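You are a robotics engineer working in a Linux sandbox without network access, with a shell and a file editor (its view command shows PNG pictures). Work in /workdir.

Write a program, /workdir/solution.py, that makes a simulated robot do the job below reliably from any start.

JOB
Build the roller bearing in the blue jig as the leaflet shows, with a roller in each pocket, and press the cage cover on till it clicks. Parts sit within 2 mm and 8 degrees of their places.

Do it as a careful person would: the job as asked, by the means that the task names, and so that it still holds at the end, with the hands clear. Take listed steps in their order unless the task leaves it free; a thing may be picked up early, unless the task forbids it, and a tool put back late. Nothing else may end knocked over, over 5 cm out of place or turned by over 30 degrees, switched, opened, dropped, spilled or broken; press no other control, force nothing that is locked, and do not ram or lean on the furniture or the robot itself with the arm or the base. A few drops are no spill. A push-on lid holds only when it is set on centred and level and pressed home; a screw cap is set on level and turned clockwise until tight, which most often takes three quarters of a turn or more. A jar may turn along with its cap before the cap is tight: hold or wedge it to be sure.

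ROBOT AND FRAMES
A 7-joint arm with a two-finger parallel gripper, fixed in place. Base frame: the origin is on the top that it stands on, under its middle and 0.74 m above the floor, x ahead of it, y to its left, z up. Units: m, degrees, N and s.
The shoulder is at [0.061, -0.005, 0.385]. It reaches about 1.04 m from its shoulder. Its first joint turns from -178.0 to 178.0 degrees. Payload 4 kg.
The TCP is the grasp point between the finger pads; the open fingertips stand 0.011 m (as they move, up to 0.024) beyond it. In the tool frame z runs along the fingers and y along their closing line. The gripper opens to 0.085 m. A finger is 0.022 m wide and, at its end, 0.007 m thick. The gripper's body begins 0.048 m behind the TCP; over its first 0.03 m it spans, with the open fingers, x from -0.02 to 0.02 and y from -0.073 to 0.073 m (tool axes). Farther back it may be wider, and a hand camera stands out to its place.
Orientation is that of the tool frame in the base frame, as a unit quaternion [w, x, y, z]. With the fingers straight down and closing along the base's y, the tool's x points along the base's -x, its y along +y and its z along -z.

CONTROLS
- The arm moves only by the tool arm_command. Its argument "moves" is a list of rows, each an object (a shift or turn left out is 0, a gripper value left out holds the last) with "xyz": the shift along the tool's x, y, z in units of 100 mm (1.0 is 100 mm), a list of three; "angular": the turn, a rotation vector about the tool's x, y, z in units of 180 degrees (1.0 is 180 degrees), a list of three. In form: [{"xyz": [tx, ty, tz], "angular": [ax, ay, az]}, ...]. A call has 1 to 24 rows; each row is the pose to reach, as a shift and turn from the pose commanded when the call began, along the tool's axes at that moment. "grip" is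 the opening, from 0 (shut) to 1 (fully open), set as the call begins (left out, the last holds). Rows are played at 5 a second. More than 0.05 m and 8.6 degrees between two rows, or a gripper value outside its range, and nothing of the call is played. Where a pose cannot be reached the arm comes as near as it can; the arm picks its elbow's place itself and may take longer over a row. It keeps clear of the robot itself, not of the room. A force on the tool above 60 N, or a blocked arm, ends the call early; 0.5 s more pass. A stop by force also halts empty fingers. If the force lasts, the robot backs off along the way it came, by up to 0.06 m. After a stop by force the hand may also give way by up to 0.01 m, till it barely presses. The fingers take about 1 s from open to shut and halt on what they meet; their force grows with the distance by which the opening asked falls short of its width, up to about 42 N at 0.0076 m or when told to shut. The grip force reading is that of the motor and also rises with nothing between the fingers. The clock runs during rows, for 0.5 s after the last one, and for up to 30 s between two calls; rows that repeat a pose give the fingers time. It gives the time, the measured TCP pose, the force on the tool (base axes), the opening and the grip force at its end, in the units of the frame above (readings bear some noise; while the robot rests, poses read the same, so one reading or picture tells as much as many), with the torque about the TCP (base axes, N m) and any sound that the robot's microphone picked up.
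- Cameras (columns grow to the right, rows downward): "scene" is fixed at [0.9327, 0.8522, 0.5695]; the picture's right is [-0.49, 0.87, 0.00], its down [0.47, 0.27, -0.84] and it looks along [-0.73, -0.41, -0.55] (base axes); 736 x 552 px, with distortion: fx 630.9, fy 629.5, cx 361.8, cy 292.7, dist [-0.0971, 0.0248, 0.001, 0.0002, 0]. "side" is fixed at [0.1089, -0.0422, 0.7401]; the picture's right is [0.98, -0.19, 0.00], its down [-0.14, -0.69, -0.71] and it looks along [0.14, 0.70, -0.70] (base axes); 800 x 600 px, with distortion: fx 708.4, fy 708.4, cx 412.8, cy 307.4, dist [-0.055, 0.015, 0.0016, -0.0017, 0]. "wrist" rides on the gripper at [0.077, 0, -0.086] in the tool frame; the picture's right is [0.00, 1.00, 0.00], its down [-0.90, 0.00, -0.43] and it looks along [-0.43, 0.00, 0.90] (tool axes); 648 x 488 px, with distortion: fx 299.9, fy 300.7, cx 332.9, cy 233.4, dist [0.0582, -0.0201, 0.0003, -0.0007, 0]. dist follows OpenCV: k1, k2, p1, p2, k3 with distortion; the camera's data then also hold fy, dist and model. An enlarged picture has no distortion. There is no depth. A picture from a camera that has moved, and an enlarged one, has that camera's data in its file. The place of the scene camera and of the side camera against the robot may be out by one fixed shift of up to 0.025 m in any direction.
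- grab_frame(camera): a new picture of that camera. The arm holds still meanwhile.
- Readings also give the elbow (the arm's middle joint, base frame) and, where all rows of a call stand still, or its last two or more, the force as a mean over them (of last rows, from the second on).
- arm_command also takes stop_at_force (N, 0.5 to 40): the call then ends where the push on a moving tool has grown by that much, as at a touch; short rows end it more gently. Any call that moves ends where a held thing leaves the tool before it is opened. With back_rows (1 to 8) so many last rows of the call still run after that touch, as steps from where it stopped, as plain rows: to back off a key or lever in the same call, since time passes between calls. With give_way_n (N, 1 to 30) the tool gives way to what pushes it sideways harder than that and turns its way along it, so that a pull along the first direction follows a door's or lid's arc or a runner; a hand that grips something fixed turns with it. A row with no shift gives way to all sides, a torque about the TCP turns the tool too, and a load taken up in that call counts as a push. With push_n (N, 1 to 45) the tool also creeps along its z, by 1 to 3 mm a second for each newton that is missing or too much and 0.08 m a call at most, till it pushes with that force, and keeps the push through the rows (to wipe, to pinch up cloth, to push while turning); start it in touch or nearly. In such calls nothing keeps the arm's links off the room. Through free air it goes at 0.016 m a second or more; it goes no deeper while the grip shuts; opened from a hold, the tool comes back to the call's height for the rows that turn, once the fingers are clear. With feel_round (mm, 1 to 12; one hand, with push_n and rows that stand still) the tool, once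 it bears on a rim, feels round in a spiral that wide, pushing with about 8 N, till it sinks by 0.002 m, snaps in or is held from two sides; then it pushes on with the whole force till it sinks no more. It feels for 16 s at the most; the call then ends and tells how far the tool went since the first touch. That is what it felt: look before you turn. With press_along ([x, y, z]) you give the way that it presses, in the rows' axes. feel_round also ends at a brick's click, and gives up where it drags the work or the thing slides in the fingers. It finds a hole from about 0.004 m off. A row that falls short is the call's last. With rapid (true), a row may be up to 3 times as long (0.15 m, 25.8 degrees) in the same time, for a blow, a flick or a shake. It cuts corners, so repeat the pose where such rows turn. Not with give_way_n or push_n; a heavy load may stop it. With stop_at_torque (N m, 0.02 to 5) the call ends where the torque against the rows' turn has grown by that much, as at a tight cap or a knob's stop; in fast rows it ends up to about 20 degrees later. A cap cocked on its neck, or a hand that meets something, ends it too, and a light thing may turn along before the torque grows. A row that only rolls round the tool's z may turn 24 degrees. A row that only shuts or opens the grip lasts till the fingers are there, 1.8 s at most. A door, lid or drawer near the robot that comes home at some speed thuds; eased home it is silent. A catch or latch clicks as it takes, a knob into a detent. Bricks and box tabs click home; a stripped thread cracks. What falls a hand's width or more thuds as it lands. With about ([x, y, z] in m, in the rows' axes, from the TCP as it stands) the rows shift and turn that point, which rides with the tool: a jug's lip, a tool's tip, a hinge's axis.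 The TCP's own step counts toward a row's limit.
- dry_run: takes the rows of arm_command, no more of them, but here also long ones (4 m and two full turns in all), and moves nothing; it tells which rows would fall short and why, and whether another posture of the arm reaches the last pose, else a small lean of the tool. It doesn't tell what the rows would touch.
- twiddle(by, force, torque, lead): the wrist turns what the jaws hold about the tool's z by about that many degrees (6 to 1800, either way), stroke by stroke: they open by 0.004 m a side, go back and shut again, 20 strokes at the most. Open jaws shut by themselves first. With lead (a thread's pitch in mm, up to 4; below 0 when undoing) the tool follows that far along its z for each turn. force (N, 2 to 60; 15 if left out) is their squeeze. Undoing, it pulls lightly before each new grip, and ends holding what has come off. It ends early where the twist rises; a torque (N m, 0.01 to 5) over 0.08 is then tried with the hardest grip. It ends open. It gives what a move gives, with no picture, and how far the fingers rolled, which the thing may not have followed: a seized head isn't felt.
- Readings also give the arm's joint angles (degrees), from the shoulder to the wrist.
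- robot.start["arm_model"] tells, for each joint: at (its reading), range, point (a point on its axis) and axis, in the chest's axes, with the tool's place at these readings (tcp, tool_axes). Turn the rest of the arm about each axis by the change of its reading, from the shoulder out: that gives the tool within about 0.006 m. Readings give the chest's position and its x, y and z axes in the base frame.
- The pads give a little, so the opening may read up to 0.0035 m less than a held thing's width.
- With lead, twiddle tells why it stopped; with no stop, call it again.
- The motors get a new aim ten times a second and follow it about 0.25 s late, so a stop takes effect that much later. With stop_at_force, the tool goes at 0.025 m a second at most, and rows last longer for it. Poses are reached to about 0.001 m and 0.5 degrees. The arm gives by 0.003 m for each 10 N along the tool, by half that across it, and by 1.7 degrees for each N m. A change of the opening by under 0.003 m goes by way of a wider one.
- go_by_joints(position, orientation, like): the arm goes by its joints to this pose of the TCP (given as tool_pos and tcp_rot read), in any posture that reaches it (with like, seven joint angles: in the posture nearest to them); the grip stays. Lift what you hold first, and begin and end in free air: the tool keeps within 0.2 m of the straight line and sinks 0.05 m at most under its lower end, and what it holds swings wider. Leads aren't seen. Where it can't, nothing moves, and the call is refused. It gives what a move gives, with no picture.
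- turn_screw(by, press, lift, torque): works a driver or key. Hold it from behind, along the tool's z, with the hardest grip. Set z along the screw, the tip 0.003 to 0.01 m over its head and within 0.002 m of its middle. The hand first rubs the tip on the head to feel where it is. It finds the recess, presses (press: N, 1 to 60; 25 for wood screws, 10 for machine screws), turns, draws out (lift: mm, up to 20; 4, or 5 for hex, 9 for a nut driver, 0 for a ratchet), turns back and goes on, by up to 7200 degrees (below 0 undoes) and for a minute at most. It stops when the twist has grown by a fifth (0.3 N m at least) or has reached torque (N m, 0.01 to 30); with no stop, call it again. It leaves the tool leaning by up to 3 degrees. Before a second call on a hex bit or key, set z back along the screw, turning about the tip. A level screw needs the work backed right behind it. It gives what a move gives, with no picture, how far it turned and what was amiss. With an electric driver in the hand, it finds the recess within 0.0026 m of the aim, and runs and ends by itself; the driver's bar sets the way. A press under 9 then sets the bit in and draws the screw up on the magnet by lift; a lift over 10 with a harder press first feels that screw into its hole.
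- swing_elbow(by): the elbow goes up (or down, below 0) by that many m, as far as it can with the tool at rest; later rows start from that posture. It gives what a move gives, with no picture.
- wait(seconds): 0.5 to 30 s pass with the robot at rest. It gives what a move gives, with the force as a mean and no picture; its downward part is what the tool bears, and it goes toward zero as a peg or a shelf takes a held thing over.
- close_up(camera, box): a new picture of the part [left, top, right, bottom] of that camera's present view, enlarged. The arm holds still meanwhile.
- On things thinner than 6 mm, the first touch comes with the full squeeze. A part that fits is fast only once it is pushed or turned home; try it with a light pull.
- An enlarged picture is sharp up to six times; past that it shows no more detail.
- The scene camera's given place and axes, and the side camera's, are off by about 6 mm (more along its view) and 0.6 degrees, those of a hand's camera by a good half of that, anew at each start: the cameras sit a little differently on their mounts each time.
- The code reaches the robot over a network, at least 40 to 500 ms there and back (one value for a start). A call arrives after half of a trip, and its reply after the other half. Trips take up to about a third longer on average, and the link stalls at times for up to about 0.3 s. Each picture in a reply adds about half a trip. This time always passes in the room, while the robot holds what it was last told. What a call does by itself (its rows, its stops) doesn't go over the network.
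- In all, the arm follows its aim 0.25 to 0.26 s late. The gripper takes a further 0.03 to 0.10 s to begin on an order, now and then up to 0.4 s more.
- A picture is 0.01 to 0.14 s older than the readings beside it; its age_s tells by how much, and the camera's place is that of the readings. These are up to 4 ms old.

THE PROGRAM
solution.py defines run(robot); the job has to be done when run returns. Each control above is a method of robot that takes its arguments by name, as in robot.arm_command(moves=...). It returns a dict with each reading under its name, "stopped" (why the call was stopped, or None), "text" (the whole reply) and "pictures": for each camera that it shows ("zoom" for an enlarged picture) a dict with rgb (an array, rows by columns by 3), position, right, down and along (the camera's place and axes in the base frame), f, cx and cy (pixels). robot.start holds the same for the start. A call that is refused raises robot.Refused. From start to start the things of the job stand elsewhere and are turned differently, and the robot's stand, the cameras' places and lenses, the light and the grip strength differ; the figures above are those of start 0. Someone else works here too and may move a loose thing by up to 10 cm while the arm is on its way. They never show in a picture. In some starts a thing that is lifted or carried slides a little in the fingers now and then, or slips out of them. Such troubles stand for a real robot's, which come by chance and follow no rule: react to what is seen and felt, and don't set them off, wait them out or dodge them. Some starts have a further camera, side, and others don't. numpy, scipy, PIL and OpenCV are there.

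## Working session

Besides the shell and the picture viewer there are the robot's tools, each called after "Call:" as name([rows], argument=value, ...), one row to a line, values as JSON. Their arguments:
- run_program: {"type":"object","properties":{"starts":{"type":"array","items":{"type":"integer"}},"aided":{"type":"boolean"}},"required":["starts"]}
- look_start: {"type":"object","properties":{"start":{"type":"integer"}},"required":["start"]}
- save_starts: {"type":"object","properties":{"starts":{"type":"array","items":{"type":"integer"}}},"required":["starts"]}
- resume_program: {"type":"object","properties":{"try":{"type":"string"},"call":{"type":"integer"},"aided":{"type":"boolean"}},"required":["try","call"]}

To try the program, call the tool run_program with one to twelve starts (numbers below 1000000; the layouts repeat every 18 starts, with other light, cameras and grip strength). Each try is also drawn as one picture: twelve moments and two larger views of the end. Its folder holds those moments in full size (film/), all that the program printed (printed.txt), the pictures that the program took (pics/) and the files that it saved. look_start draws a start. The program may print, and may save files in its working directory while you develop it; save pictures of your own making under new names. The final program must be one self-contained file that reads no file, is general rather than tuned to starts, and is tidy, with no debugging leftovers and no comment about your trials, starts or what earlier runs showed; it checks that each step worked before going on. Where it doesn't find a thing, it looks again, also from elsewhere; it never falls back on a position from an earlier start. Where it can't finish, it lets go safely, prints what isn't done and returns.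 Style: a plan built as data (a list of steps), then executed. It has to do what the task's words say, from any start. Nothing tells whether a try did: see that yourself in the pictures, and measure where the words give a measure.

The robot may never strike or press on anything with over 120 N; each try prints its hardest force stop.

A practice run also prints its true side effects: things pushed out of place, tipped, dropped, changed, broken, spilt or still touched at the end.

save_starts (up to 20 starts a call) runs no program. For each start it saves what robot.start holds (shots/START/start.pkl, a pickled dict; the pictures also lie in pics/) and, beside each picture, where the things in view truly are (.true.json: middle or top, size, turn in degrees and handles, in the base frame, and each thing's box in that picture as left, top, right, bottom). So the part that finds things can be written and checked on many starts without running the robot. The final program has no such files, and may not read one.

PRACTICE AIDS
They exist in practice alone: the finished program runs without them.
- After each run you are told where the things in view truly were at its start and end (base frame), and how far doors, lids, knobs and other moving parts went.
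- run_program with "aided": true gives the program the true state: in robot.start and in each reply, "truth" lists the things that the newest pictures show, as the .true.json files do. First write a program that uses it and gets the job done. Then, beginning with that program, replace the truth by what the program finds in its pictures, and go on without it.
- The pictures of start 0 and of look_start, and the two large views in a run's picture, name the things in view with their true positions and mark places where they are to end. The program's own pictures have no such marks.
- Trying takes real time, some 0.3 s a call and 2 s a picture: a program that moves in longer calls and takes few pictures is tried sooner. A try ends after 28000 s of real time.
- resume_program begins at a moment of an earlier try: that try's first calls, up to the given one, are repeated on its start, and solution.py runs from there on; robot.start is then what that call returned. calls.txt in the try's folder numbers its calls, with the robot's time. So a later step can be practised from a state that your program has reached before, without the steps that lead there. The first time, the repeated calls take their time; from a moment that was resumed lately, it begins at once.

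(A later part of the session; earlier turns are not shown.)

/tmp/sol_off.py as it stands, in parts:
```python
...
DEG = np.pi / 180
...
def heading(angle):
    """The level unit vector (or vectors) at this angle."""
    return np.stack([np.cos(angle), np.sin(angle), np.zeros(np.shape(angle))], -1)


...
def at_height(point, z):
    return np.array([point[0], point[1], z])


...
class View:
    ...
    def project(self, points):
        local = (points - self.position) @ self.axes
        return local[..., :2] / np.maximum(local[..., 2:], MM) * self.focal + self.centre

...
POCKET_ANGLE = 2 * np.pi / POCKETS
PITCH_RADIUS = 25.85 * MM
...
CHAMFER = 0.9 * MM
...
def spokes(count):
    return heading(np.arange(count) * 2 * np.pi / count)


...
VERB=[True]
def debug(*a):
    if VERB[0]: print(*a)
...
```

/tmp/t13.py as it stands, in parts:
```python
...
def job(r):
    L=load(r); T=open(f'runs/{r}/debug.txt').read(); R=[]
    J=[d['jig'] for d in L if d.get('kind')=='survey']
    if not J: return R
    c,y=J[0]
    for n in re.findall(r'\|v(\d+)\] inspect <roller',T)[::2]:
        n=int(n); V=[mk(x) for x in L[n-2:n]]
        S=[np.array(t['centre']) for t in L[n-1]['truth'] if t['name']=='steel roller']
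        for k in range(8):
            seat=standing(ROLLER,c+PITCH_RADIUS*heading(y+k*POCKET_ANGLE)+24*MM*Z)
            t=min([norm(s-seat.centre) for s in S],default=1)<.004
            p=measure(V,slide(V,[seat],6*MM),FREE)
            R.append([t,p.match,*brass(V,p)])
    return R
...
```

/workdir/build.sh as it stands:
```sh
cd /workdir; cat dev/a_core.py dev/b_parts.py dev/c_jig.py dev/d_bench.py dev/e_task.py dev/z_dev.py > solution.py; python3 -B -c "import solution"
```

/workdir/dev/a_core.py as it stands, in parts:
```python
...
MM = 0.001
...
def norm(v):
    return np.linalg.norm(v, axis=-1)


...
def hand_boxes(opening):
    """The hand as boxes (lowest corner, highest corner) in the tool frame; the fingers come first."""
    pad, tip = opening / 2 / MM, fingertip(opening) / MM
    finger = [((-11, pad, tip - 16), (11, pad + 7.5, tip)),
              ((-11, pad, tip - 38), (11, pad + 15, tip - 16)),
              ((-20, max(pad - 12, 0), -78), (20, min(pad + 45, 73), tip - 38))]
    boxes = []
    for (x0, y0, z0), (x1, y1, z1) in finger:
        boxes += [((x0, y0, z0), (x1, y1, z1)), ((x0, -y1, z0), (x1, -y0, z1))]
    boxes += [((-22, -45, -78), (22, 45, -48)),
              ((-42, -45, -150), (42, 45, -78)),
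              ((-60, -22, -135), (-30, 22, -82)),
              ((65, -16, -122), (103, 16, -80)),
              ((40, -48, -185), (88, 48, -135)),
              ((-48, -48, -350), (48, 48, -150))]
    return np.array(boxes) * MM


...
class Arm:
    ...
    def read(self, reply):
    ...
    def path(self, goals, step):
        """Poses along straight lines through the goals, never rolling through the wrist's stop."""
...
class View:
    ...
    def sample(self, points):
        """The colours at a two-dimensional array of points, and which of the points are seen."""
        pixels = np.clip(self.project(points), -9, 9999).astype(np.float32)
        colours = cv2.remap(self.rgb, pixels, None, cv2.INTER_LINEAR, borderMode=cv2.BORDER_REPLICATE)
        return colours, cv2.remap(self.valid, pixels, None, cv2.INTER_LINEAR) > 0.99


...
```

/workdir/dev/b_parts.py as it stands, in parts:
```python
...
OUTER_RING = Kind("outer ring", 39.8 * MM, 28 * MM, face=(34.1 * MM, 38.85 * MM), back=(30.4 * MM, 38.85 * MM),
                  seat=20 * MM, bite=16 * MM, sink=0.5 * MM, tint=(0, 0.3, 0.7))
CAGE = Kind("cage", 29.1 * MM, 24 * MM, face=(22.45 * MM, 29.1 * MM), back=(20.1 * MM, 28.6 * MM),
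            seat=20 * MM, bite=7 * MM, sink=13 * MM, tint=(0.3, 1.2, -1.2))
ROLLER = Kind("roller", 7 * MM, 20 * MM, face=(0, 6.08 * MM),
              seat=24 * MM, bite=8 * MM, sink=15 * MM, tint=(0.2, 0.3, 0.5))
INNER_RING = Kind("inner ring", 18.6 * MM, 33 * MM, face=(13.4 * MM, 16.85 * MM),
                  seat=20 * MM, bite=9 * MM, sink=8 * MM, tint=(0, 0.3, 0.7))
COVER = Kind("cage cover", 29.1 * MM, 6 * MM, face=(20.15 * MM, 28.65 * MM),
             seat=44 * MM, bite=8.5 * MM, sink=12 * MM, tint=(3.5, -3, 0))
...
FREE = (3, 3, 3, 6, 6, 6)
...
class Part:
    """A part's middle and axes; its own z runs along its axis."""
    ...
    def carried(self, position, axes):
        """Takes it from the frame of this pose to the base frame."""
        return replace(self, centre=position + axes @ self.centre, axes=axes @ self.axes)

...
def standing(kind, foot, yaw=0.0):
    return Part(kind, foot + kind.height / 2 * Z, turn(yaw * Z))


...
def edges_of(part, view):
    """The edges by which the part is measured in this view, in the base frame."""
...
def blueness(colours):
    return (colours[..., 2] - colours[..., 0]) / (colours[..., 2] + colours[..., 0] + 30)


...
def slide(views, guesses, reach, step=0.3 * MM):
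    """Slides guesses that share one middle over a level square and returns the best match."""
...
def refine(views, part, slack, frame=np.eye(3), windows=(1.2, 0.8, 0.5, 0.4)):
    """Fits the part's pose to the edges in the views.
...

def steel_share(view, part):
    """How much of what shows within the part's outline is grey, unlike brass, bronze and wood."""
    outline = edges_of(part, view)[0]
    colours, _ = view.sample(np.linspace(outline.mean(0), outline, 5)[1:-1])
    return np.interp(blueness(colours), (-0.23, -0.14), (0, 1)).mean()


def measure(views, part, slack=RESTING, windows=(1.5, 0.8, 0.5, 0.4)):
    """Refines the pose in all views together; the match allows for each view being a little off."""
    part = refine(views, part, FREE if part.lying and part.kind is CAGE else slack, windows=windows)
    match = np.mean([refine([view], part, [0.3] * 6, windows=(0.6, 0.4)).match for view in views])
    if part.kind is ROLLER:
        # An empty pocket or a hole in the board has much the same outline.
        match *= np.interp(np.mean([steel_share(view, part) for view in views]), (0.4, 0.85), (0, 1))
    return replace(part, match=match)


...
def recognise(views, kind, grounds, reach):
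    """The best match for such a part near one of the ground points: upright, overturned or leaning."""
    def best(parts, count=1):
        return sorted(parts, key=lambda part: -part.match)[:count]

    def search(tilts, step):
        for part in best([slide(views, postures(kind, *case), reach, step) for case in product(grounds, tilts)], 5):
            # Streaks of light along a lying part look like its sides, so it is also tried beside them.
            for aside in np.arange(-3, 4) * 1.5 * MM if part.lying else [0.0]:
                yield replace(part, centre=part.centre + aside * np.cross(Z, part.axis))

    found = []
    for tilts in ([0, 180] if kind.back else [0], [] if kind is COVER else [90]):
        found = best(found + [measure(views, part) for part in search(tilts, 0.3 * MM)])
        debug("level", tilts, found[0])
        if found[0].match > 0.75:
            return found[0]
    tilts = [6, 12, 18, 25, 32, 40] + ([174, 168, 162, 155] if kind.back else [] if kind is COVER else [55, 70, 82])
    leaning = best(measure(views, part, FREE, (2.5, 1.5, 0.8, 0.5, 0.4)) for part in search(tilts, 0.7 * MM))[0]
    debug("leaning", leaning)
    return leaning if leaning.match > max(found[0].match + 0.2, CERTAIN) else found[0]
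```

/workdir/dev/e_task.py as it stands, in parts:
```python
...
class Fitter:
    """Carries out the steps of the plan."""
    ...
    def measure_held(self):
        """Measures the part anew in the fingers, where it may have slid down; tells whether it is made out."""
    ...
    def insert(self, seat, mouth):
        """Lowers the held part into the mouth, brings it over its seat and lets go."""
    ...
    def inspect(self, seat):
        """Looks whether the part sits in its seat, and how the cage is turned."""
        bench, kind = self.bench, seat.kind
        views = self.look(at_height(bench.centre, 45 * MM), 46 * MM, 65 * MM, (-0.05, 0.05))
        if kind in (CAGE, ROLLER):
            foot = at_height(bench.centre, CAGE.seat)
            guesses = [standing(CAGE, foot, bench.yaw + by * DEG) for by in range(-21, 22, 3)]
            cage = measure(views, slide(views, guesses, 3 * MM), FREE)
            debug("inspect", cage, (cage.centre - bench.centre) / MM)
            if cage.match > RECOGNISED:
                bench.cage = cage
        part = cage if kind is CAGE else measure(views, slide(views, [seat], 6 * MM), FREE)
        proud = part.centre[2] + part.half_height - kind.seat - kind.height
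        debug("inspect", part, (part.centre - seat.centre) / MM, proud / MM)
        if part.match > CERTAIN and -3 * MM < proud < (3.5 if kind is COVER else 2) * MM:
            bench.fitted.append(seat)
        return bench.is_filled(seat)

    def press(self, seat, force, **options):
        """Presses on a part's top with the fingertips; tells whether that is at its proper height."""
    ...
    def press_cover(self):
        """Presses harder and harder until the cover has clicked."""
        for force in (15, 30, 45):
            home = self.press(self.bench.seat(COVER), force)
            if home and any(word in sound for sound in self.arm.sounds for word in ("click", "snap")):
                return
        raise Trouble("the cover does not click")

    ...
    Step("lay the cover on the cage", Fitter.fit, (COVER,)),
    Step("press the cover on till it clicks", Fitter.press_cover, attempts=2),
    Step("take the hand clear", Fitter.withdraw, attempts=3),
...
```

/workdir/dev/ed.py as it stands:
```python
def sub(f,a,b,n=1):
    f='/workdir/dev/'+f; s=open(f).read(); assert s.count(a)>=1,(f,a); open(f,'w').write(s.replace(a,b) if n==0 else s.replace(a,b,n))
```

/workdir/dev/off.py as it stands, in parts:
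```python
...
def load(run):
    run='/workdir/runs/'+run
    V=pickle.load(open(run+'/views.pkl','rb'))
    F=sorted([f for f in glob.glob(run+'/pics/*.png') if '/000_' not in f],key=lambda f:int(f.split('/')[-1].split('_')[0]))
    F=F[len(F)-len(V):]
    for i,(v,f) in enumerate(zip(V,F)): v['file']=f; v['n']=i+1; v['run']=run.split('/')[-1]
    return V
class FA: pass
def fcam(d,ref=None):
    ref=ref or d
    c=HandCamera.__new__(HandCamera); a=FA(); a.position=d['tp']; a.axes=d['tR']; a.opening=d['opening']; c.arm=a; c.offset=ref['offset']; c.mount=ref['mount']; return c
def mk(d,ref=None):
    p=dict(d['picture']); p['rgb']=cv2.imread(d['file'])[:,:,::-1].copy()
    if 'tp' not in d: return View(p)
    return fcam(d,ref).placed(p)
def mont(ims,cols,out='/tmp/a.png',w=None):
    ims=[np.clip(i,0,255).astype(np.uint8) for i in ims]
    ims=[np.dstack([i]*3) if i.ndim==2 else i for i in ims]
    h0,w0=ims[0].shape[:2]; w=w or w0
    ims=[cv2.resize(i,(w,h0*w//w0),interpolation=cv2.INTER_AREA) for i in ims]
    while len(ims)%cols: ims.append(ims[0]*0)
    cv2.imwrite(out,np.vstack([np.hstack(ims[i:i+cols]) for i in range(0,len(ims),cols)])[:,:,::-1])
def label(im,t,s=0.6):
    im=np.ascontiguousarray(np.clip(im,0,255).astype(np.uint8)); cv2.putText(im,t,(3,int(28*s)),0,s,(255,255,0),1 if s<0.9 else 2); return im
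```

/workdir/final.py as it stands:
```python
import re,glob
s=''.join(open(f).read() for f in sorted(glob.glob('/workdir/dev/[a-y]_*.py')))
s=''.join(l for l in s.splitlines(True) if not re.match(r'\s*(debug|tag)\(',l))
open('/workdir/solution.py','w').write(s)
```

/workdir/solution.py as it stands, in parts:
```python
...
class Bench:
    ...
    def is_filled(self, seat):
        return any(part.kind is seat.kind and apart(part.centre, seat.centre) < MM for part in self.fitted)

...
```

View /tmp/a.png

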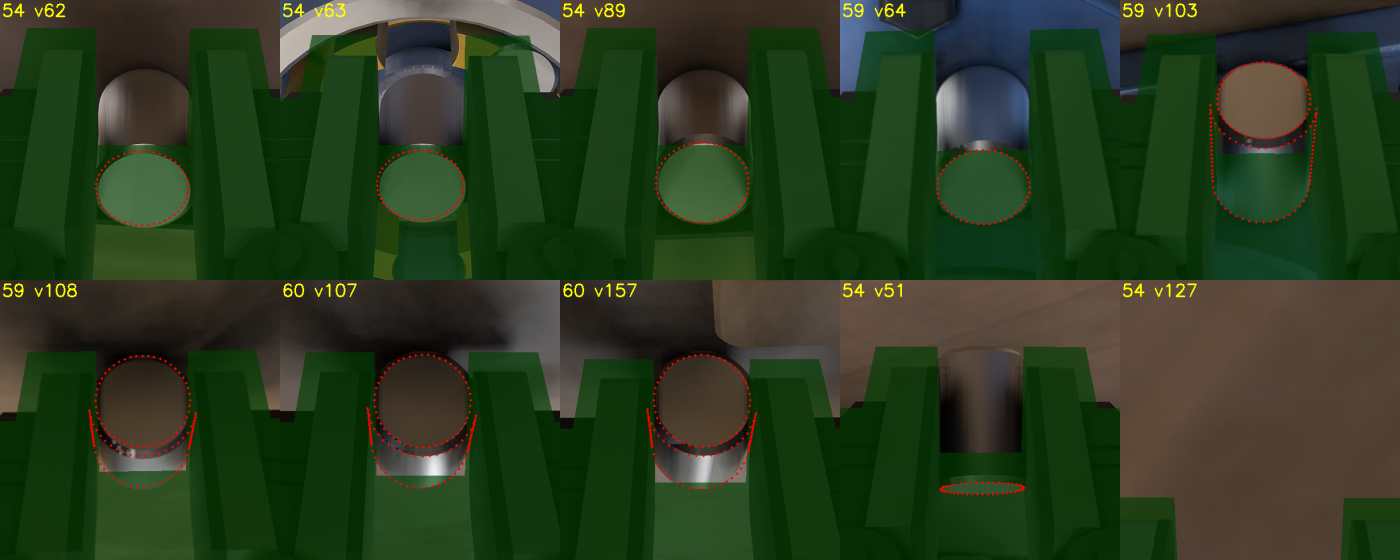

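```bash
cd /workdir && cat > /tmp/e27.py <<'EOF'
import sys; sys.path.insert(0,'/workdir/dev')
from ed import sub
sub('a_core.py', "((-20, max(pad - 12, 0), -78)", "((-20, max(pad - 12, min(pad, 6)), -78)")
sub('b_parts.py', '''def steel_share(view, part):
    """How much of what shows within the part's outline is grey, unlike brass, bronze and wood."""
    outline = edges_of(part, view)[0]
    colours, _ = view.sample(np.linspace(outline.mean(0), outline, 5)[1:-1])
    return np.interp(blueness(colours), (-0.23, -0.14), (0, 1)).mean()


''', '')
sub('b_parts.py', '''    match = np.mean([refine([view], part, [0.3] * 6, windows=(0.6, 0.4)).match for view in views])
    if part.kind is ROLLER:
        # An empty pocket or a hole in the board has much the same outline.
        match *= np.interp(np.mean([steel_share(view, part) for view in views]), (0.4, 0.85), (0, 1))
    return replace(part, match=match)
''', '''    return replace(part, match=np.mean([refine([view], part, [0.3] * 6, windows=(0.6, 0.4)).match for view in views]))


def vetted(views, part):
    """Lowers the match of a roller that is not grey from above: pockets and holes have much the same outline."""
    if part.kind is not ROLLER:
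        return part
    shares = []
    for view in views:
        outline = edges_of(part, view)[0]
        colours, _ = view.sample(np.linspace(outline.mean(0), outline, 5)[1:-1])
        shares.append(np.interp(blueness(colours), (-0.23, -0.14), (0, 1)).mean())
    return replace(part, match=part.match * np.interp(np.mean(shares), (0.4, 0.85), (0, 1)))
''')
sub('b_parts.py', "[measure(views, part) for part in search(tilts, 0.3 * MM)]", "[vetted(views, measure(views, part)) for part in search(tilts, 0.3 * MM)]")
sub('b_parts.py', '''    leaning = best(measure(views, part, FREE, (2.5, 1.5, 0.8, 0.5, 0.4)) for part in search(tilts, 0.7 * MM))[0]
''', '''    leaning = best(vetted(views, measure(views, part, FREE, (2.5, 1.5, 0.8, 0.5, 0.4)))
                   for part in search(tilts, 0.7 * MM))[0]
''')
sub('e_task.py', "part = cage if kind is CAGE else measure(views, slide(views, [seat], 6 * MM), FREE)", "part = cage if kind is CAGE else vetted(views, measure(views, slide(views, [seat], 6 * MM), FREE))")
EOF
python3 /tmp/e27.py; sh build.sh; cat > /tmp/t19.py <<'EOF'
import sys,re; sys.path.insert(0,'dev')
from off import *
from multiprocessing import Pool
sol_off.VERB[0]=False; cv2.setNumThreads(1)
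K={k.name:k for k in (OUTER_RING,CAGE,ROLLER,INNER_RING,COVER)}
NM = {'outer ring': 'outer ring', 'cage': 'brass cage', 'roller': 'steel roller', 'inner ring': 'inner ring', 'cage cover': 'bronze cage cover'}
def job(r):
    L=load(r); R=[]
    for n,old in re.findall(r'\|v(\d+)\] held.* m ([0-9.]+)',open(f'runs/{r}/debug.txt').read()):
        d=L[int(n)-1]; v=mk(d); kind=K[d['held'][0]]
        f=Fitter.__new__(Fitter); f.arm=fcam(d).arm; f.width=d['opening']; f.held=Part(kind,*d['held'][1:]); h0=f.held
        f.camera=FA(); f.camera.close_up=lambda *a:v
        ok=f.measure_held(); p=f.held.carried(d['tp'],d['tR'])
        T=[np.array(t['centre']) for t in d['truth'] or [] if t['name']==NM[kind.name]]
        e=min([p.centre-t for t in T],key=norm)/MM if T else np.zeros(3)
        R.append((r,n,kind.name,float(old),round(f.held.match*ok,2),((f.held.centre-h0.centre)@d['tR'].T/MM).round(1),e.round(1)))
    return R
R=sum(Pool(2).map(job,[r[5:] for r in sorted(glob.glob('runs/01*_*'))]),[])
print(len(R))
for x in R:
    if min(x[3],x[4])<.62 or norm(x[5])>1.5 or 1.6<norm(x[6])<8: print(*x)
ims=[]
for r,n in (('54',62),('54',61),('59',103),('54',51),('54',60)):
    v=mk(load('017_start'+r)[n-1]); ims.append((v.rgb*(0.6+0.4*v.valid[...,None])+(1-v.valid[...,None])*[0,30,0])[:,80:568])
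mont(ims,5,w=280)
EOF
python3 /tmp/t19.py
```

```text
442
010_start13 37 cage 0.99 0.99 [ 0.1 -0.1  0.1] [-0.2  0.8 -1.4]
010_start13 89 roller 0.9 0.89 [ 0.1 -0.  -1.9] [ 0.2  0.3 -0.1]
010_start16 30 outer ring 0.92 0.92 [ 0.1  0.  -4.3] [-0.6  0.1 -1.3]
010_start16 112 roller 1.0 1.0 [ 0.1 -0.2 -2.8] [0.9 0.4 1.2]
010_start23 73 roller 0.93 0.99 [ 0.2  0.1 -1.8] [-0.4 -0.4 -0.7]
010_start23 101 roller 0.93 0.93 [ 0.1  0.1 -1.8] [-0.4 -0.3 -0.3]
010_start23 126 roller 0.74 0.87 [-0.5  0.1 -2.2] [ 0.3 -0.5 -2.2]
010_start24 56 roller 0.98 0.98 [-0.3  0.1 -1.9] [ 0.1 -0.2 -0.7]
010_start24 205 inner ring 0.93 0.93 [ 0.  -0.1 -2.2] [-0.3  0.4 -0.6]
010_start28 86 roller 0.93 0.97 [-0. -0.  0.] [-0.3 -0.2 -1.6]
010_start30 30 outer ring 0.95 0.95 [ 0.2  0.  -5.1] [ 0.1  0.1 -0.3]
010_start34 93 roller 0.68 0.59 [-0.  -0.1 -4. ] [ 0.3  1.  -6.4]
010_start35 115 roller 0.72 0.63 [-0.1 -0.  -2.4] [ 0.5  0.2 -2.1]
012_start24 61 roller 0.48 0.93 [ 0.  -0.1 -0.1] [ 0.1 -0.1 -0.5]
012_start26 37 cage 0.98 0.98 [-0. -0. -0.] [-0.8 -0.1 -1.5]
013_start36 66 roller 0.58 0.97 [ 0.  0. -0.] [-0.  -0.9 -0.1]
013_start36 71 roller 1.0 1.0 [ 0.1  0.1 -1.9] [ 0.   0.2 -0.3]
013_start36 171 roller 0.5 1.0 [ 0.  -0.  -0.1] [-0.2 -0.7 -0.8]
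013_start36 176 roller 0.95 0.97 [-0.1  0.1 -1.7] [0.  0.1 0. ]
013_start36 183 roller 0.43 0.81 [-0.  -0.  -0.1] [ 0.5  0.  -0.4]
013_start37 71 roller 0.96 0.97 [ 0.1  0.1 -1.8] [0.2 0.1 0.1]
013_start39 141 roller 0.96 0.96 [ 0.2 -0.  -0.1] [ 0.1  0.1 -1.7]
013_start40 30 outer ring 0.95 0.95 [ 0. -0.  0.] [-0.7  0.5 -1.5]
013_start42 37 cage 0.95 0.95 [ 0. -0.  0.] [-0.9  1.6 -1.1]
013_start42 42 cage 1.0 1.0 [-0.   0.  -0.1] [-0.8  0.2 -1.7]
013_start51 37 cage 0.99 0.99 [-0.1 -0.1 -0.1] [-0.7 -0.1 -1.5]
017_start54 51 roller 0.59 0.94 [ 0.  -0.  -0.1] [0. 0. 0.]
017_start54 63 roller 0.32 0.97 [0.3 0.1 0.2] [0. 0. 0.]
017_start54 64 roller 0.36 1.0 [ 0.2 -0.1  0.2] [0. 0. 0.]
017_start54 189 roller 0.71 0.48 [ 0.  -0.1 -2.4] [0. 0. 0.]
017_start59 121 roller 0.69 0.0 [0. 0. 0.] [0. 0. 0.]
017_start59 133 roller 0.71 0.0 [0. 0. 0.] [0. 0. 0.]
017_start62 85 roller 0.55 0.88 [-0.  -0.  -0.1] [0. 0. 0.]
017_start66 30 outer ring 0.73 0.73 [-0.1 -0.1 -3. ] [0. 0. 0.]
017_start66 44 roller 1.0 1.0 [ 0.3  0.  -3.4] [0. 0. 0.]
017_start66 51 roller 0.95 0.95 [ 0.1  0.  -2.4] [0. 0. 0.]
```

View /tmp/a.png

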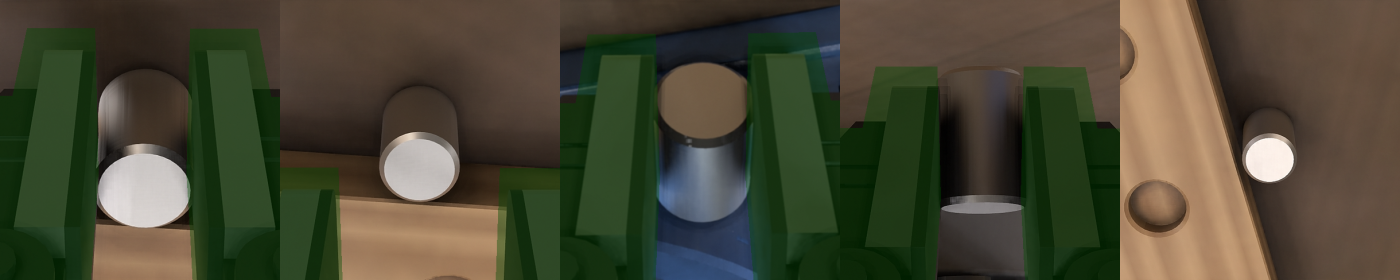

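```bash
cd /workdir && python3 - <<'EOF'
import sys,re; sys.path.insert(0,'dev')
from off import *
ims=[[],[]]
for r,n in (('017_start59',120),('017_start59',132),('017_start54',188),('017_start62',124),('010_start34',92),('017_start66',50)):
    d=load(r)[n-1]; v=mk(d)
    p=Part(ROLLER,*d['held'][1:]).carried(d['tp'],d['tR'])
    alts=[measure([v],replace(p,centre=p.centre+s)) for s in [0*X,*(CHAMFER*spokes(4))]]
    alt2=[measure([v],replace(p,centre=p.centre+s),windows=(.6,.5,.4)) for s in [0*X,*(CHAMFER*spokes(6))]]
    b=max(alts+alt2,key=lambda a:a.match)
    print(r,n,np.array([a.match for a in alts]),np.array([a.match for a in alt2]),(b.centre-p.centre)/MM)
    for k,q in enumerate((p,b)):
        im=np.ascontiguousarray(np.clip(v.rgb*1.8,0,255).astype(np.uint8))
        P=v.project(edges_of(q,v)[0]); c=v.project(p.centre+10*MM*Z).astype(int)
        for x in P[::2]: cv2.circle(im,tuple(int(t) for t in x),1,(255,0,0),-1)
        ims[k].append(im[c[1]-110:c[1]+110,c[0]-110:c[0]+110])
mont(ims[0]+ims[1],6,w=230)
EOF
```

```text
017_start59 120 [0.87 0.41 0.4  0.87 0.87] [0.41 0.41 0.41 0.34 0.87 0.87 0.39] [-0.7  -0.59 -0.  ]
017_start59 132 [0.93 0.44 0.93 0.93 0.44] [0.41 0.28 0.39 0.39 0.93 0.47 0.44] [-0.96  0.03  0.  ]
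017_start54 188 [0.43 0.43 0.43 0.44 0.91] [0.43 0.42 0.56 0.38 0.43 0.91 0.91] [ 0.25 -1.09 -0.03]
017_start62 124 [0.94 0.39 0.42 0.94 0.94] [0.39 0.44 0.41 0.41 0.94 0.94 0.38] [-1.19 -0.12 -0.02]
010_start34 92 [0.39 0.46 0.39 0.91 0.91] [0.44 0.39 0.22 0.36 0.34 0.91 0.39] [-0.62 -0.87  0.02]
017_start66 50 [0.59 0.59 0.59 0.59 0.59] [0.59 0.59 0.59 0.59 0.59 0.59 0.59] [0.01 0.   0.01]
```

View /tmp/a.png

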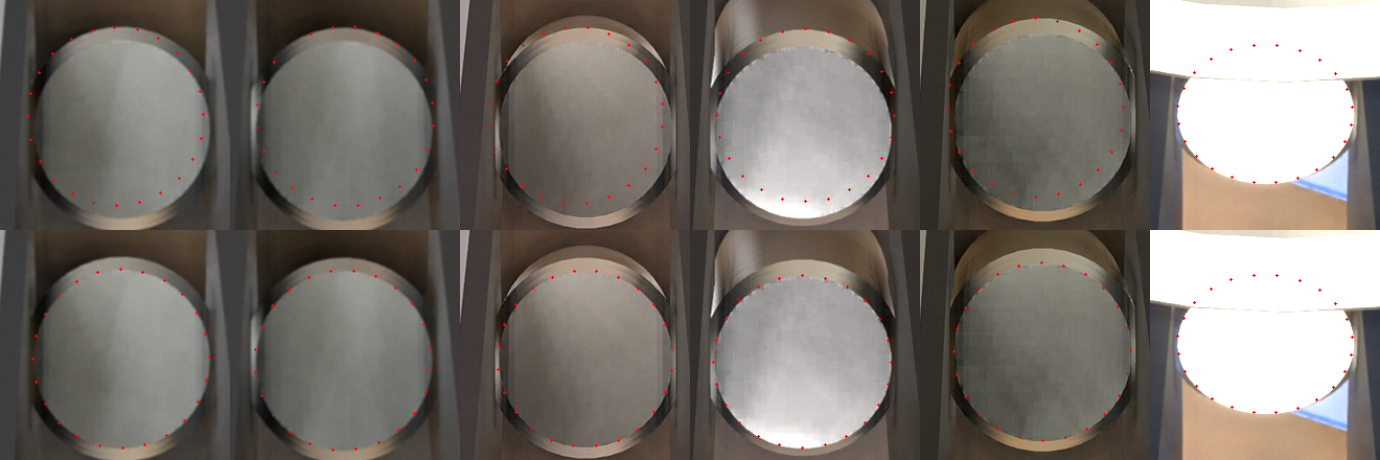

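```bash
cd /workdir && cat > /tmp/e28.py <<'EOF'
import sys; sys.path.insert(0,'/workdir/dev')
from ed import sub
sub('b_parts.py', '''    part = refine(views, part, FREE if part.lying and part.kind is CAGE else slack, windows=windows)
    return replace(part, match=np.mean([refine([view], part, [0.3] * 6, windows=(0.6, 0.4)).match for view in views]))
''', '''    slack = FREE if part.lying and part.kind is CAGE else slack
    fits = []
    # A fit may catch on the wrong edge of a chamfer, so a poor one is begun again from a little aside.
    for shift in (np.zeros(3), *(CHAMFER * spokes(6))):
        fit = refine(views, replace(part, centre=part.centre + shift), slack, windows=windows)
        fit.match = np.mean([refine([view], fit, [0.3] * 6, windows=(0.6, 0.4)).match for view in views])
        fits.append(fit)
        if fit.match > 0.85:
            break
    return max(fits, key=lambda fit: fit.match)
''')
EOF
python3 /tmp/e28.py; sh build.sh
sed -i 's/p=measure(V,slide(V,\[seat\],6\*MM),FREE)/p=vetted(V,measure(V,slide(V,[seat],6*MM),FREE))/; s/runs\/01\*_\*/runs\/01[0-6]_*/' /tmp/t13.py
python3 /tmp/t13.py | sed -n '1,2p;7,8p;13,20p'; python3 /tmp/t17.py > /dev/null; python3 -c "
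import numpy as np; R=np.load('/tmp/R17.npy'); print(np.sort(R[R[:,3]<3,5])[:8].round(2), np.sort(R[R[:,3]<3,3])[-5:].round(2), np.sort(R[R[:,3]>=3,5])[-8:].round(2))"
cat > /tmp/t20.py <<'EOF'
# other kinds: true and false matches in examine, and in inspect with the part present / absent
import sys,re; sys.path.insert(0,'dev')
from off import *
from multiprocessing import Pool
sol_off.VERB[0]=False; cv2.setNumThreads(1)
K={k.name:k for k in (OUTER_RING,CAGE,ROLLER,INNER_RING,COVER)}
NM = {'outer ring': 'outer ring', 'cage': 'brass cage', 'roller': 'steel roller', 'inner ring': 'inner ring', 'cage cover': 'bronze cage cover'}
def job(r):
    L=load(r); R=[]; T=open(f'runs/{r}/debug.txt').read()
    for i,d in enumerate(L):
        if d.get('kind')=='examine' and d['sighting'][0]!='roller' and d['truth']:
            k=K[d['sighting'][0]]; p=recognise([mk(x) for x in L[i-1:i+1]],k,d['sighting'][1],.015)
            e=min([norm(np.array(t['centre'])-p.centre) for t in d['truth'] if t['name']==NM[k.name]],default=1)
            R.append(('examine',k.name,bool(e<.004),p.match))
    J=[d['jig'] for d in L if d.get('kind')=='survey']
    for before,k in (('outer ring',CAGE),('roller',INNER_RING),('inner ring',COVER)):
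        for n in re.findall(r'\|v(\d+)\] inspect <'+before,T)[-1:]:
            V=[mk(x) for x in L[int(n)-2:int(n)]]; c,y=J[0]
            G=[standing(k,at_height(c,k.seat),y+b*DEG) for b in (range(-21,22,3) if k is CAGE else [0])]
            R.append(('inspect',k.name,False,measure(V,slide(V,G,(3 if k is CAGE else 6)*MM),FREE).match))
    return R
R=sum(Pool(2).map(job,[r[5:] for r in sorted(glob.glob('runs/01*_*'))]),[])
for key in sorted({x[:3] for x in R}):
    v=np.sort([x[3] for x in R if x[:3]==key]); print(key,len(v),v[:4] if key[2] else v[-4:])
EOF
python3 /tmp/t20.py
```

```text
1 409
[[ 0.66  0.71  0.91  1.    1.    1.    1.  ]
0 455
[[ 0.    0.    0.    0.1   0.37  0.41  0.54]
[[ 0.    0.54  0.    0.    0.   -0.09]
 [ 0.    0.42  0.    0.    0.    0.08]]
[0.65 0.67 0.73 0.75 0.77 0.78 0.81 0.81] [1.06 1.78 1.87 2.03 2.2 ] [0.   0.   0.   0.   0.   0.   0.07 0.2 ]
('examine', 'cage', False) 4 [0.13 0.18 0.19 0.21]
('examine', 'cage', True) 38 [0.92 0.94 0.95 0.95]
('examine', 'cage cover', False) 1 [0.15]
('examine', 'cage cover', True) 27 [0.86 0.86 0.87 0.9 ]
('examine', 'inner ring', False) 9 [0.23 0.26 0.28 0.3 ]
('examine', 'inner ring', True) 21 [0.95 0.98 0.99 1.  ]
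('examine', 'outer ring', True) 30 [0.87 0.95 0.95 0.97]
('inspect', 'cage', False) 38 [0.2  0.21 0.21 0.21]
('inspect', 'cage cover', False) 27 [0.36 0.37 0.37 0.37]
('inspect', 'inner ring', False) 36 [0.28 0.29 0.29 0.37]
```

```bash
cd /workdir && cat > /tmp/t21.py <<'EOF'
import sys,time,re; sys.path.insert(0,'dev')
from off import *
from multiprocessing import Pool
sol_off.VERB[0]=False; cv2.setNumThreads(1)
def job(r):
    L=load(r); T=open(f'runs/{r}/debug.txt').read(); R=[]
    J=[d['jig'] for d in L if d.get('kind')=='survey']
    if not J: return R
    c,y=J[0]
    for n in re.findall(r'\|v(\d+)\] inspect <roller',T):
        n=int(n); V=[mk(x) for x in L[n-2:n]]
        S=[np.array(t['centre']) for t in L[n-1]['truth'] if t['name']=='steel roller']
        for k in range(8):
            seat=standing(ROLLER,c+PITCH_RADIUS*heading(y+k*POCKET_ANGLE)+24*MM*Z)
            t=min([norm(s-seat.centre) for s in S],default=1)<.004
            p=vetted(V,measure(V,slide(V,[seat],6*MM),FREE))
            if (t and p.match<.72) or (not t and p.match>.43):
                print(r,n,k,t,round(p.match,2),'proud',round((p.centre[2]+p.half_height)/MM-44,1),(p.centre-seat.centre)/MM,flush=True)
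                pair=[]
                for v in V:
                    im=np.ascontiguousarray(v.rgb.astype(np.uint8))
                    for q in v.project(edges_of(p,v)[0]): cv2.circle(im,tuple(int(x) for x in q),1,(255,0,0),-1)
                    x,yy=v.project(p.centre+10*MM*Z).astype(int); im=np.pad(im,((80,80),(80,80),(0,0)))
                    pair.append(label(im[yy:yy+160,x:x+160],f'{int(t)} {p.match:.2f}'))
                R.append(np.vstack(pair))
    return R
R=sum(Pool(2).map(job,[r[5:] for r in sorted(glob.glob('runs/01[0-6]_*'))]),[])
mont(R[:20],10,w=150)
EOF
python3 /tmp/t21.py
```

```text
010_start16 107 2 True 0.66 proud -1.3 [-0.53 -0.03 -1.49]
010_start35 103 0 True 0.71 proud -0.0 [-1.19  0.96 -0.58]
010_start9 63 0 True 0.68 proud 0.4 [-1.58 -0.07 -0.53]
010_start9 63 1 True 0.65 proud -0.3 [ 0.56 -0.21 -0.48]
012_start25 82 7 False 0.44 proud 2.1 [-3.27  3.07  1.31]
012_start26 46 0 True 0.71 proud 0.0 [-1.05 -0.79 -0.67]
012_start26 92 2 True 0.69 proud -0.2 [-1.47 -1.98 -0.98]
012_start26 98 1 True 0.69 proud -0.8 [-0.41 -0.7  -0.98]
013_start37 141 5 False 0.54 proud 3.7 [-2.67  2.28  2.91]
013_start37 170 7 False 0.44 proud 1.9 [-2.18  4.09  1.36]
013_start40 90 0 True 0.66 proud -0.9 [-0.03 -0.77 -1.35]
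```

View /tmp/a.png

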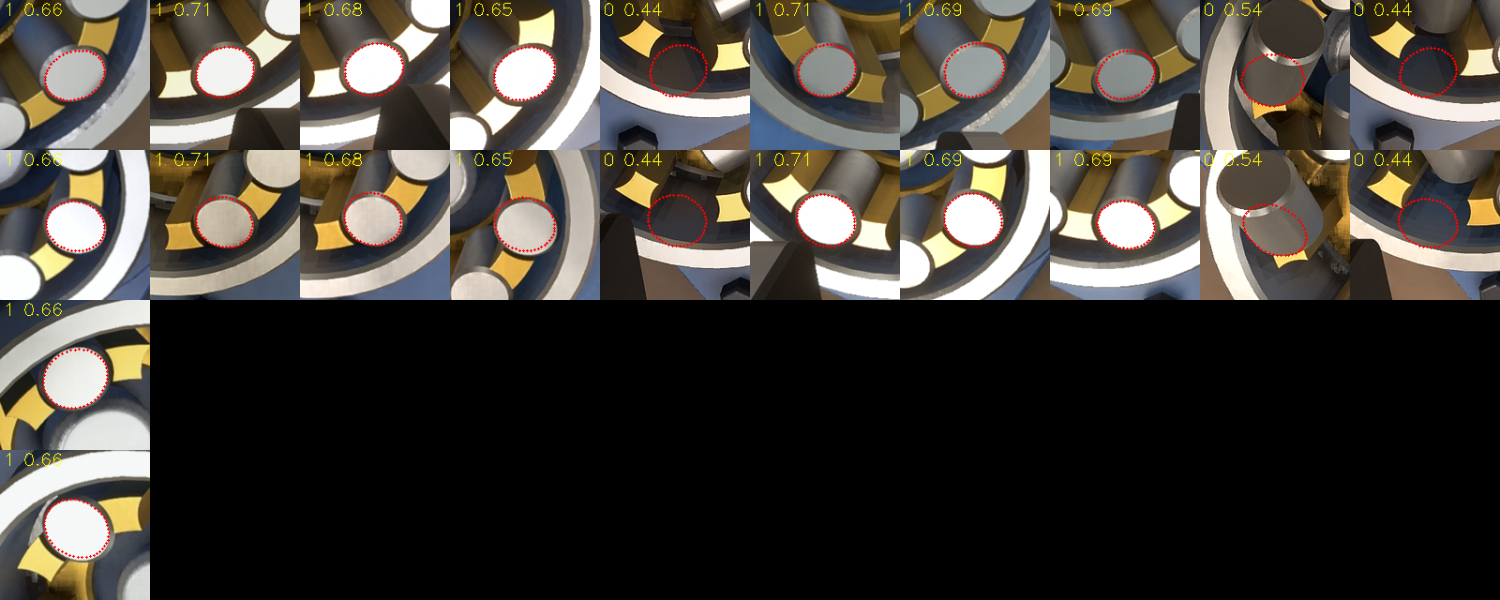

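```bash
cd /workdir && cat > /tmp/e29.py <<'EOF'
import sys; sys.path.insert(0,'/workdir/dev')
from ed import sub
sub('e_task.py', '''        """Presses harder and harder until the cover has clicked."""
        for force in (15, 30, 45):
            home = self.press(self.bench.seat(COVER), force)
            if home and any(word in sound for sound in self.arm.sounds for word in ("click", "snap")):
                return
''', '''        """Presses until the cover has clicked; before pressing harder, makes sure that it still lies right."""
        bench, seat = self.bench, self.bench.seat(COVER)
        for force in (15, 30, 45):
            if not bench.is_filled(seat):
                self.fit(COVER)
            home = self.press(seat, force)
            if home and any(word in sound for sound in self.arm.sounds for word in ("click", "snap")):
                return
            bench.fitted.pop()
''')
sub('e_task.py', "Fitter.press_cover, attempts=2", "Fitter.press_cover, attempts=3")
EOF
python3 /tmp/e29.py; python3 final.py; python3 -B -c "import solution"; wc solution.py; awk 'length>120{print FILENAME": "FNR": "length}' solution.py; grep -n -i "debug\|tag(\|truth\|pickle\|traceback\|open(" solution.py
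python3 - <<'EOF'
import ast,re,collections
s=open('/workdir/solution.py').read(); t=ast.parse(s)
cnt=collections.Counter(re.findall(r'[A-Za-z_]\w*',s))
for n in ast.walk(t):
    if isinstance(n,(ast.FunctionDef,ast.ClassDef)) and cnt[n.name]<2 and n.name not in('run','__init__'): print('unused def',n.name)
    if isinstance(n,ast.alias) and cnt[n.asname or n.name]<2: print('unused import',n.name)
    if isinstance(n,ast.FunctionDef):
        st={x.id for x in ast.walk(n) if isinstance(x,ast.Name) and isinstance(x.ctx,ast.Store)}|{a.arg for a in n.args.args}
        ld={x.id for x in ast.walk(n) if isinstance(x,ast.Name) and isinstance(x.ctx,ast.Load)}
        if st-ld-{'_','self'}: print(n.name,'unused',st-ld-{'_','self'})
for n in t.body:
    if isinstance(n,ast.Assign):
        for x in ast.walk(n.targets[0]):
            if isinstance(x,ast.Name) and cnt[x.id]<2: print('unused const',x.id)
EOF
grep -n "#" solution.py | grep -v "# ----" | cut -c1-150; sed -n '/^def carry_out/,$p' solution.py
```

```text
 1573  9885 78406 solution.py
1008:            if self.is_new(part) and self.is_open(part.centre):
1018:    def is_open(self, point):
slide unused {'score'}
84:GAP = 9 * MM    # how much wider than a part the fingers open
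85:HEADROOM = 0.18    # height of the TCP at which the hand may swing freely
274:        # Rows that lean the hand to a side swing the elbow out, so such turns are made by the joints.
408:    face: tuple = ()         # inner and outer radius of a round part's flat top
409:    seat: float = 0.0        # height of its foot in the finished bearing
410:    bite: float = 0.0        # how far down from its top the fingers hold it
411:    sink: float = 0.0        # how far it may sink into its seat after the fingers let go
412:    tint: tuple = (1, 0, 0)  # mix of log red, green and blue in which its top stands out
413:    back: tuple = ()         # the radii of its flat underside, if it has a wrong way up
414:    sides: tuple = ()        # length and width of a rectangular thing
439:# How far a pose may be off along (mm) and about (degrees) three axes.
443:RECOGNISED = 0.45    # the least match of a part that is really there
444:CERTAIN = 0.5        # the same among the many edges in the jig
721:    # A fit may catch on the wrong edge of a chamfer, so a poor one is begun again from a little aside.
757:            # Streaks of light along a lying part look like its sides, so it is also tried beside them.
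852:WORK_RADIUS = 0.58     # how far from the jig parts are looked for
853:WORK_BACK = 0.38       # the same on the robot's side, where the next workplace begins
854:STAND_RADIUS = 0.22    # how far the robot's own stand reaches
855:# How each kind is looked for: the map, the height at which it is read, and the score of a clear sighting.
952:        self.along = jig.axes[:, 0] * np.copysign(1, jig.axes[:, 0] @ self.centre)   # away from the robot
957:        self.surveys = []            # the tall points seen in each survey
959:        self.ground = [self.centre]  # places where the bench is known to be
1059:        # The hand comes down under a force guard, so it needs less room below than at its sides.
1083:    low: float     # height of the fingers' lowest corner over the part's middle
1084:    ahead: float   # how far that corner lies beyond the part's middle, the way the fingers point
1129:            # It is turned over in two swings, by way of lying on its side.
1138:LOOKOUT = 0.32        # height of the TCP for views of the whole bench
1139:CRUISE = 0.11         # height of the TCP on the way from one thing to the next
1140:STANDOFF = 45 * MM    # from here the hand goes straight in along its fingers
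1142:# Views of the jig for the calibration: roll and tilt in degrees, distance and sideways shift.
1155:        self.held = None      # the part in the fingers, in the tool frame
1156:        self.width = 0.0      # its width between them
1157:        self.source = None    # the tool pose at which it was taken
1158:        self.offered = None   # the step whose part has been brought over the jig
1159:        self.setbacks = []    # sightings, once for each time that they have been followed in vain
1166:        # The wrist stays well out from the shoulder; near things are seen past the side of the fingers.
1190:        # The scene camera points at the workplace; the hand stays near there until it has seen the jig.
1209:        # Each survey looks from other places than the one before.
1421:        # A pocket forgives more along its radius, which is the way that the camera judges worse.
1441:        # A roller that is in its pocket takes the cage along, back into line with the jig.
1475:        # The robot may take the parting of fingers and part for a slip and end this move early.
def carry_out(step, fitter):
    """Tries a step until it has worked; tells whether it has."""
    for attempt in range(step.attempts):
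        try:
            if attempt:
                fitter.start_afresh()
            step.action(fitter, *step.arguments)
            return True
        except (Trouble, fitter.robot.Refused, cv2.error, ValueError) as trouble:
            print(f"{step.name}: {trouble}")
    return False


def run(robot):
    fitter = Fitter(robot)
    for index, step in enumerate(PLAN):
        if not carry_out(step, fitter):
            carry_out(PLAN[-1], fitter)
            print("Not done: " + "; ".join(rest.name for rest in PLAN[index:-1] or [step]))
            return
    print("The bearing is built.")
```

```bash
cd /workdir && ls runs && wc -l solution.py && python3 -c "import solution; print('ok')" && md5sum solution.py && head -80 solution.py
```

```text
002_start0
003_start0
004_start0
005_start0
005_start15
005_start8
006_start0
006_start1
006_start12
006_start13
006_start15
006_start17
006_start3
006_start5
006_start8
006_start9
007_start0
007_start1
007_start5
007_start9
008_start10
008_start11
008_start12
008_start13
008_start14
008_start15
008_start16
008_start2
008_start3
008_start4
008_start7
008_start8
009_start2
009_start3
010_start13
010_start16
010_start22
010_start23
010_start24
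010_start27
010_start28
010_start30
010_start31
010_start34
010_start35
010_start9
011_start13
011_start18
011_start22
011_start24
012_start18
012_start19
012_start20
012_start21
012_start24
012_start25
012_start26
012_start33
013_start36
013_start37
013_start39
013_start40
013_start42
013_start45
013_start48
013_start51
016_start204
016_start205
016_start210
016_start216
016_start37
016_start45
017_start54
017_start55
017_start58
017_start59
017_start60
017_start62
017_start63
017_start66
017_start69
017_start71
1573 solution.py
ok
9fc4af5a66a1b3f439da45e00e67b729  solution.py
"""Builds the roller bearing in the blue jig: outer ring, cage, eight rollers, inner ring, cover.

The hand camera is calibrated on the jig. Each part is then found, measured from close by, gripped,
measured again in the fingers, lowered into its place under a force guard and checked there.
Lengths are in metres and angles in radians.
"""
from contextlib import suppress
from dataclasses import dataclass, replace
from itertools import combinations, product
from typing import Callable

import cv2
import numpy as np
from scipy import ndimage
from scipy.optimize import least_squares
from scipy.spatial import cKDTree
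from scipy.spatial.transform import Rotation

MM = 0.001
DEG = np.pi / 180
X, Y, Z = np.eye(3)


class Trouble(Exception):
    """An attempt did not work out."""


# ---------------------------------------------------------------- geometry

def norm(v):
    return np.linalg.norm(v, axis=-1)


def unit(v):
    return v / np.maximum(norm(v), 1e-12)[..., None]


def wrap(angle, period=2 * np.pi):
    return (angle + period / 2) % period - period / 2


def heading(angle):
    """The level unit vector (or vectors) at this angle."""
    return np.stack([np.cos(angle), np.sin(angle), np.zeros(np.shape(angle))], -1)


def bearing_of(v):
    return np.arctan2(v[..., 1], v[..., 0])


def at_height(point, z):
    return np.array([point[0], point[1], z])


def apart(a, b):
    """Distance as seen from above."""
    return norm((a - b)[..., :2])


def turn(vector):
    return Rotation.from_rotvec(vector).as_matrix()


def swing(a, b):
    """The smallest rotation vector that takes the unit vector a to b."""
    axis = np.cross(a, b)
    return unit(axis) * np.arctan2(norm(axis), a @ b)


def tool_axes(yaw, tilt=0.0):
    """Fingers down and the camera towards yaw; tilt swings the fingertips that way."""
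    return turn(yaw * Z) @ turn(-tilt * Y) @ np.diag([1.0, -1.0, -1.0])


def lean_and_yaw(axes):
    lean = swing(-Z, axes[:, 2])
    return lean, bearing_of(turn(-lean) @ axes[:, 0])


# ---------------------------------------------------------------- the arm
```

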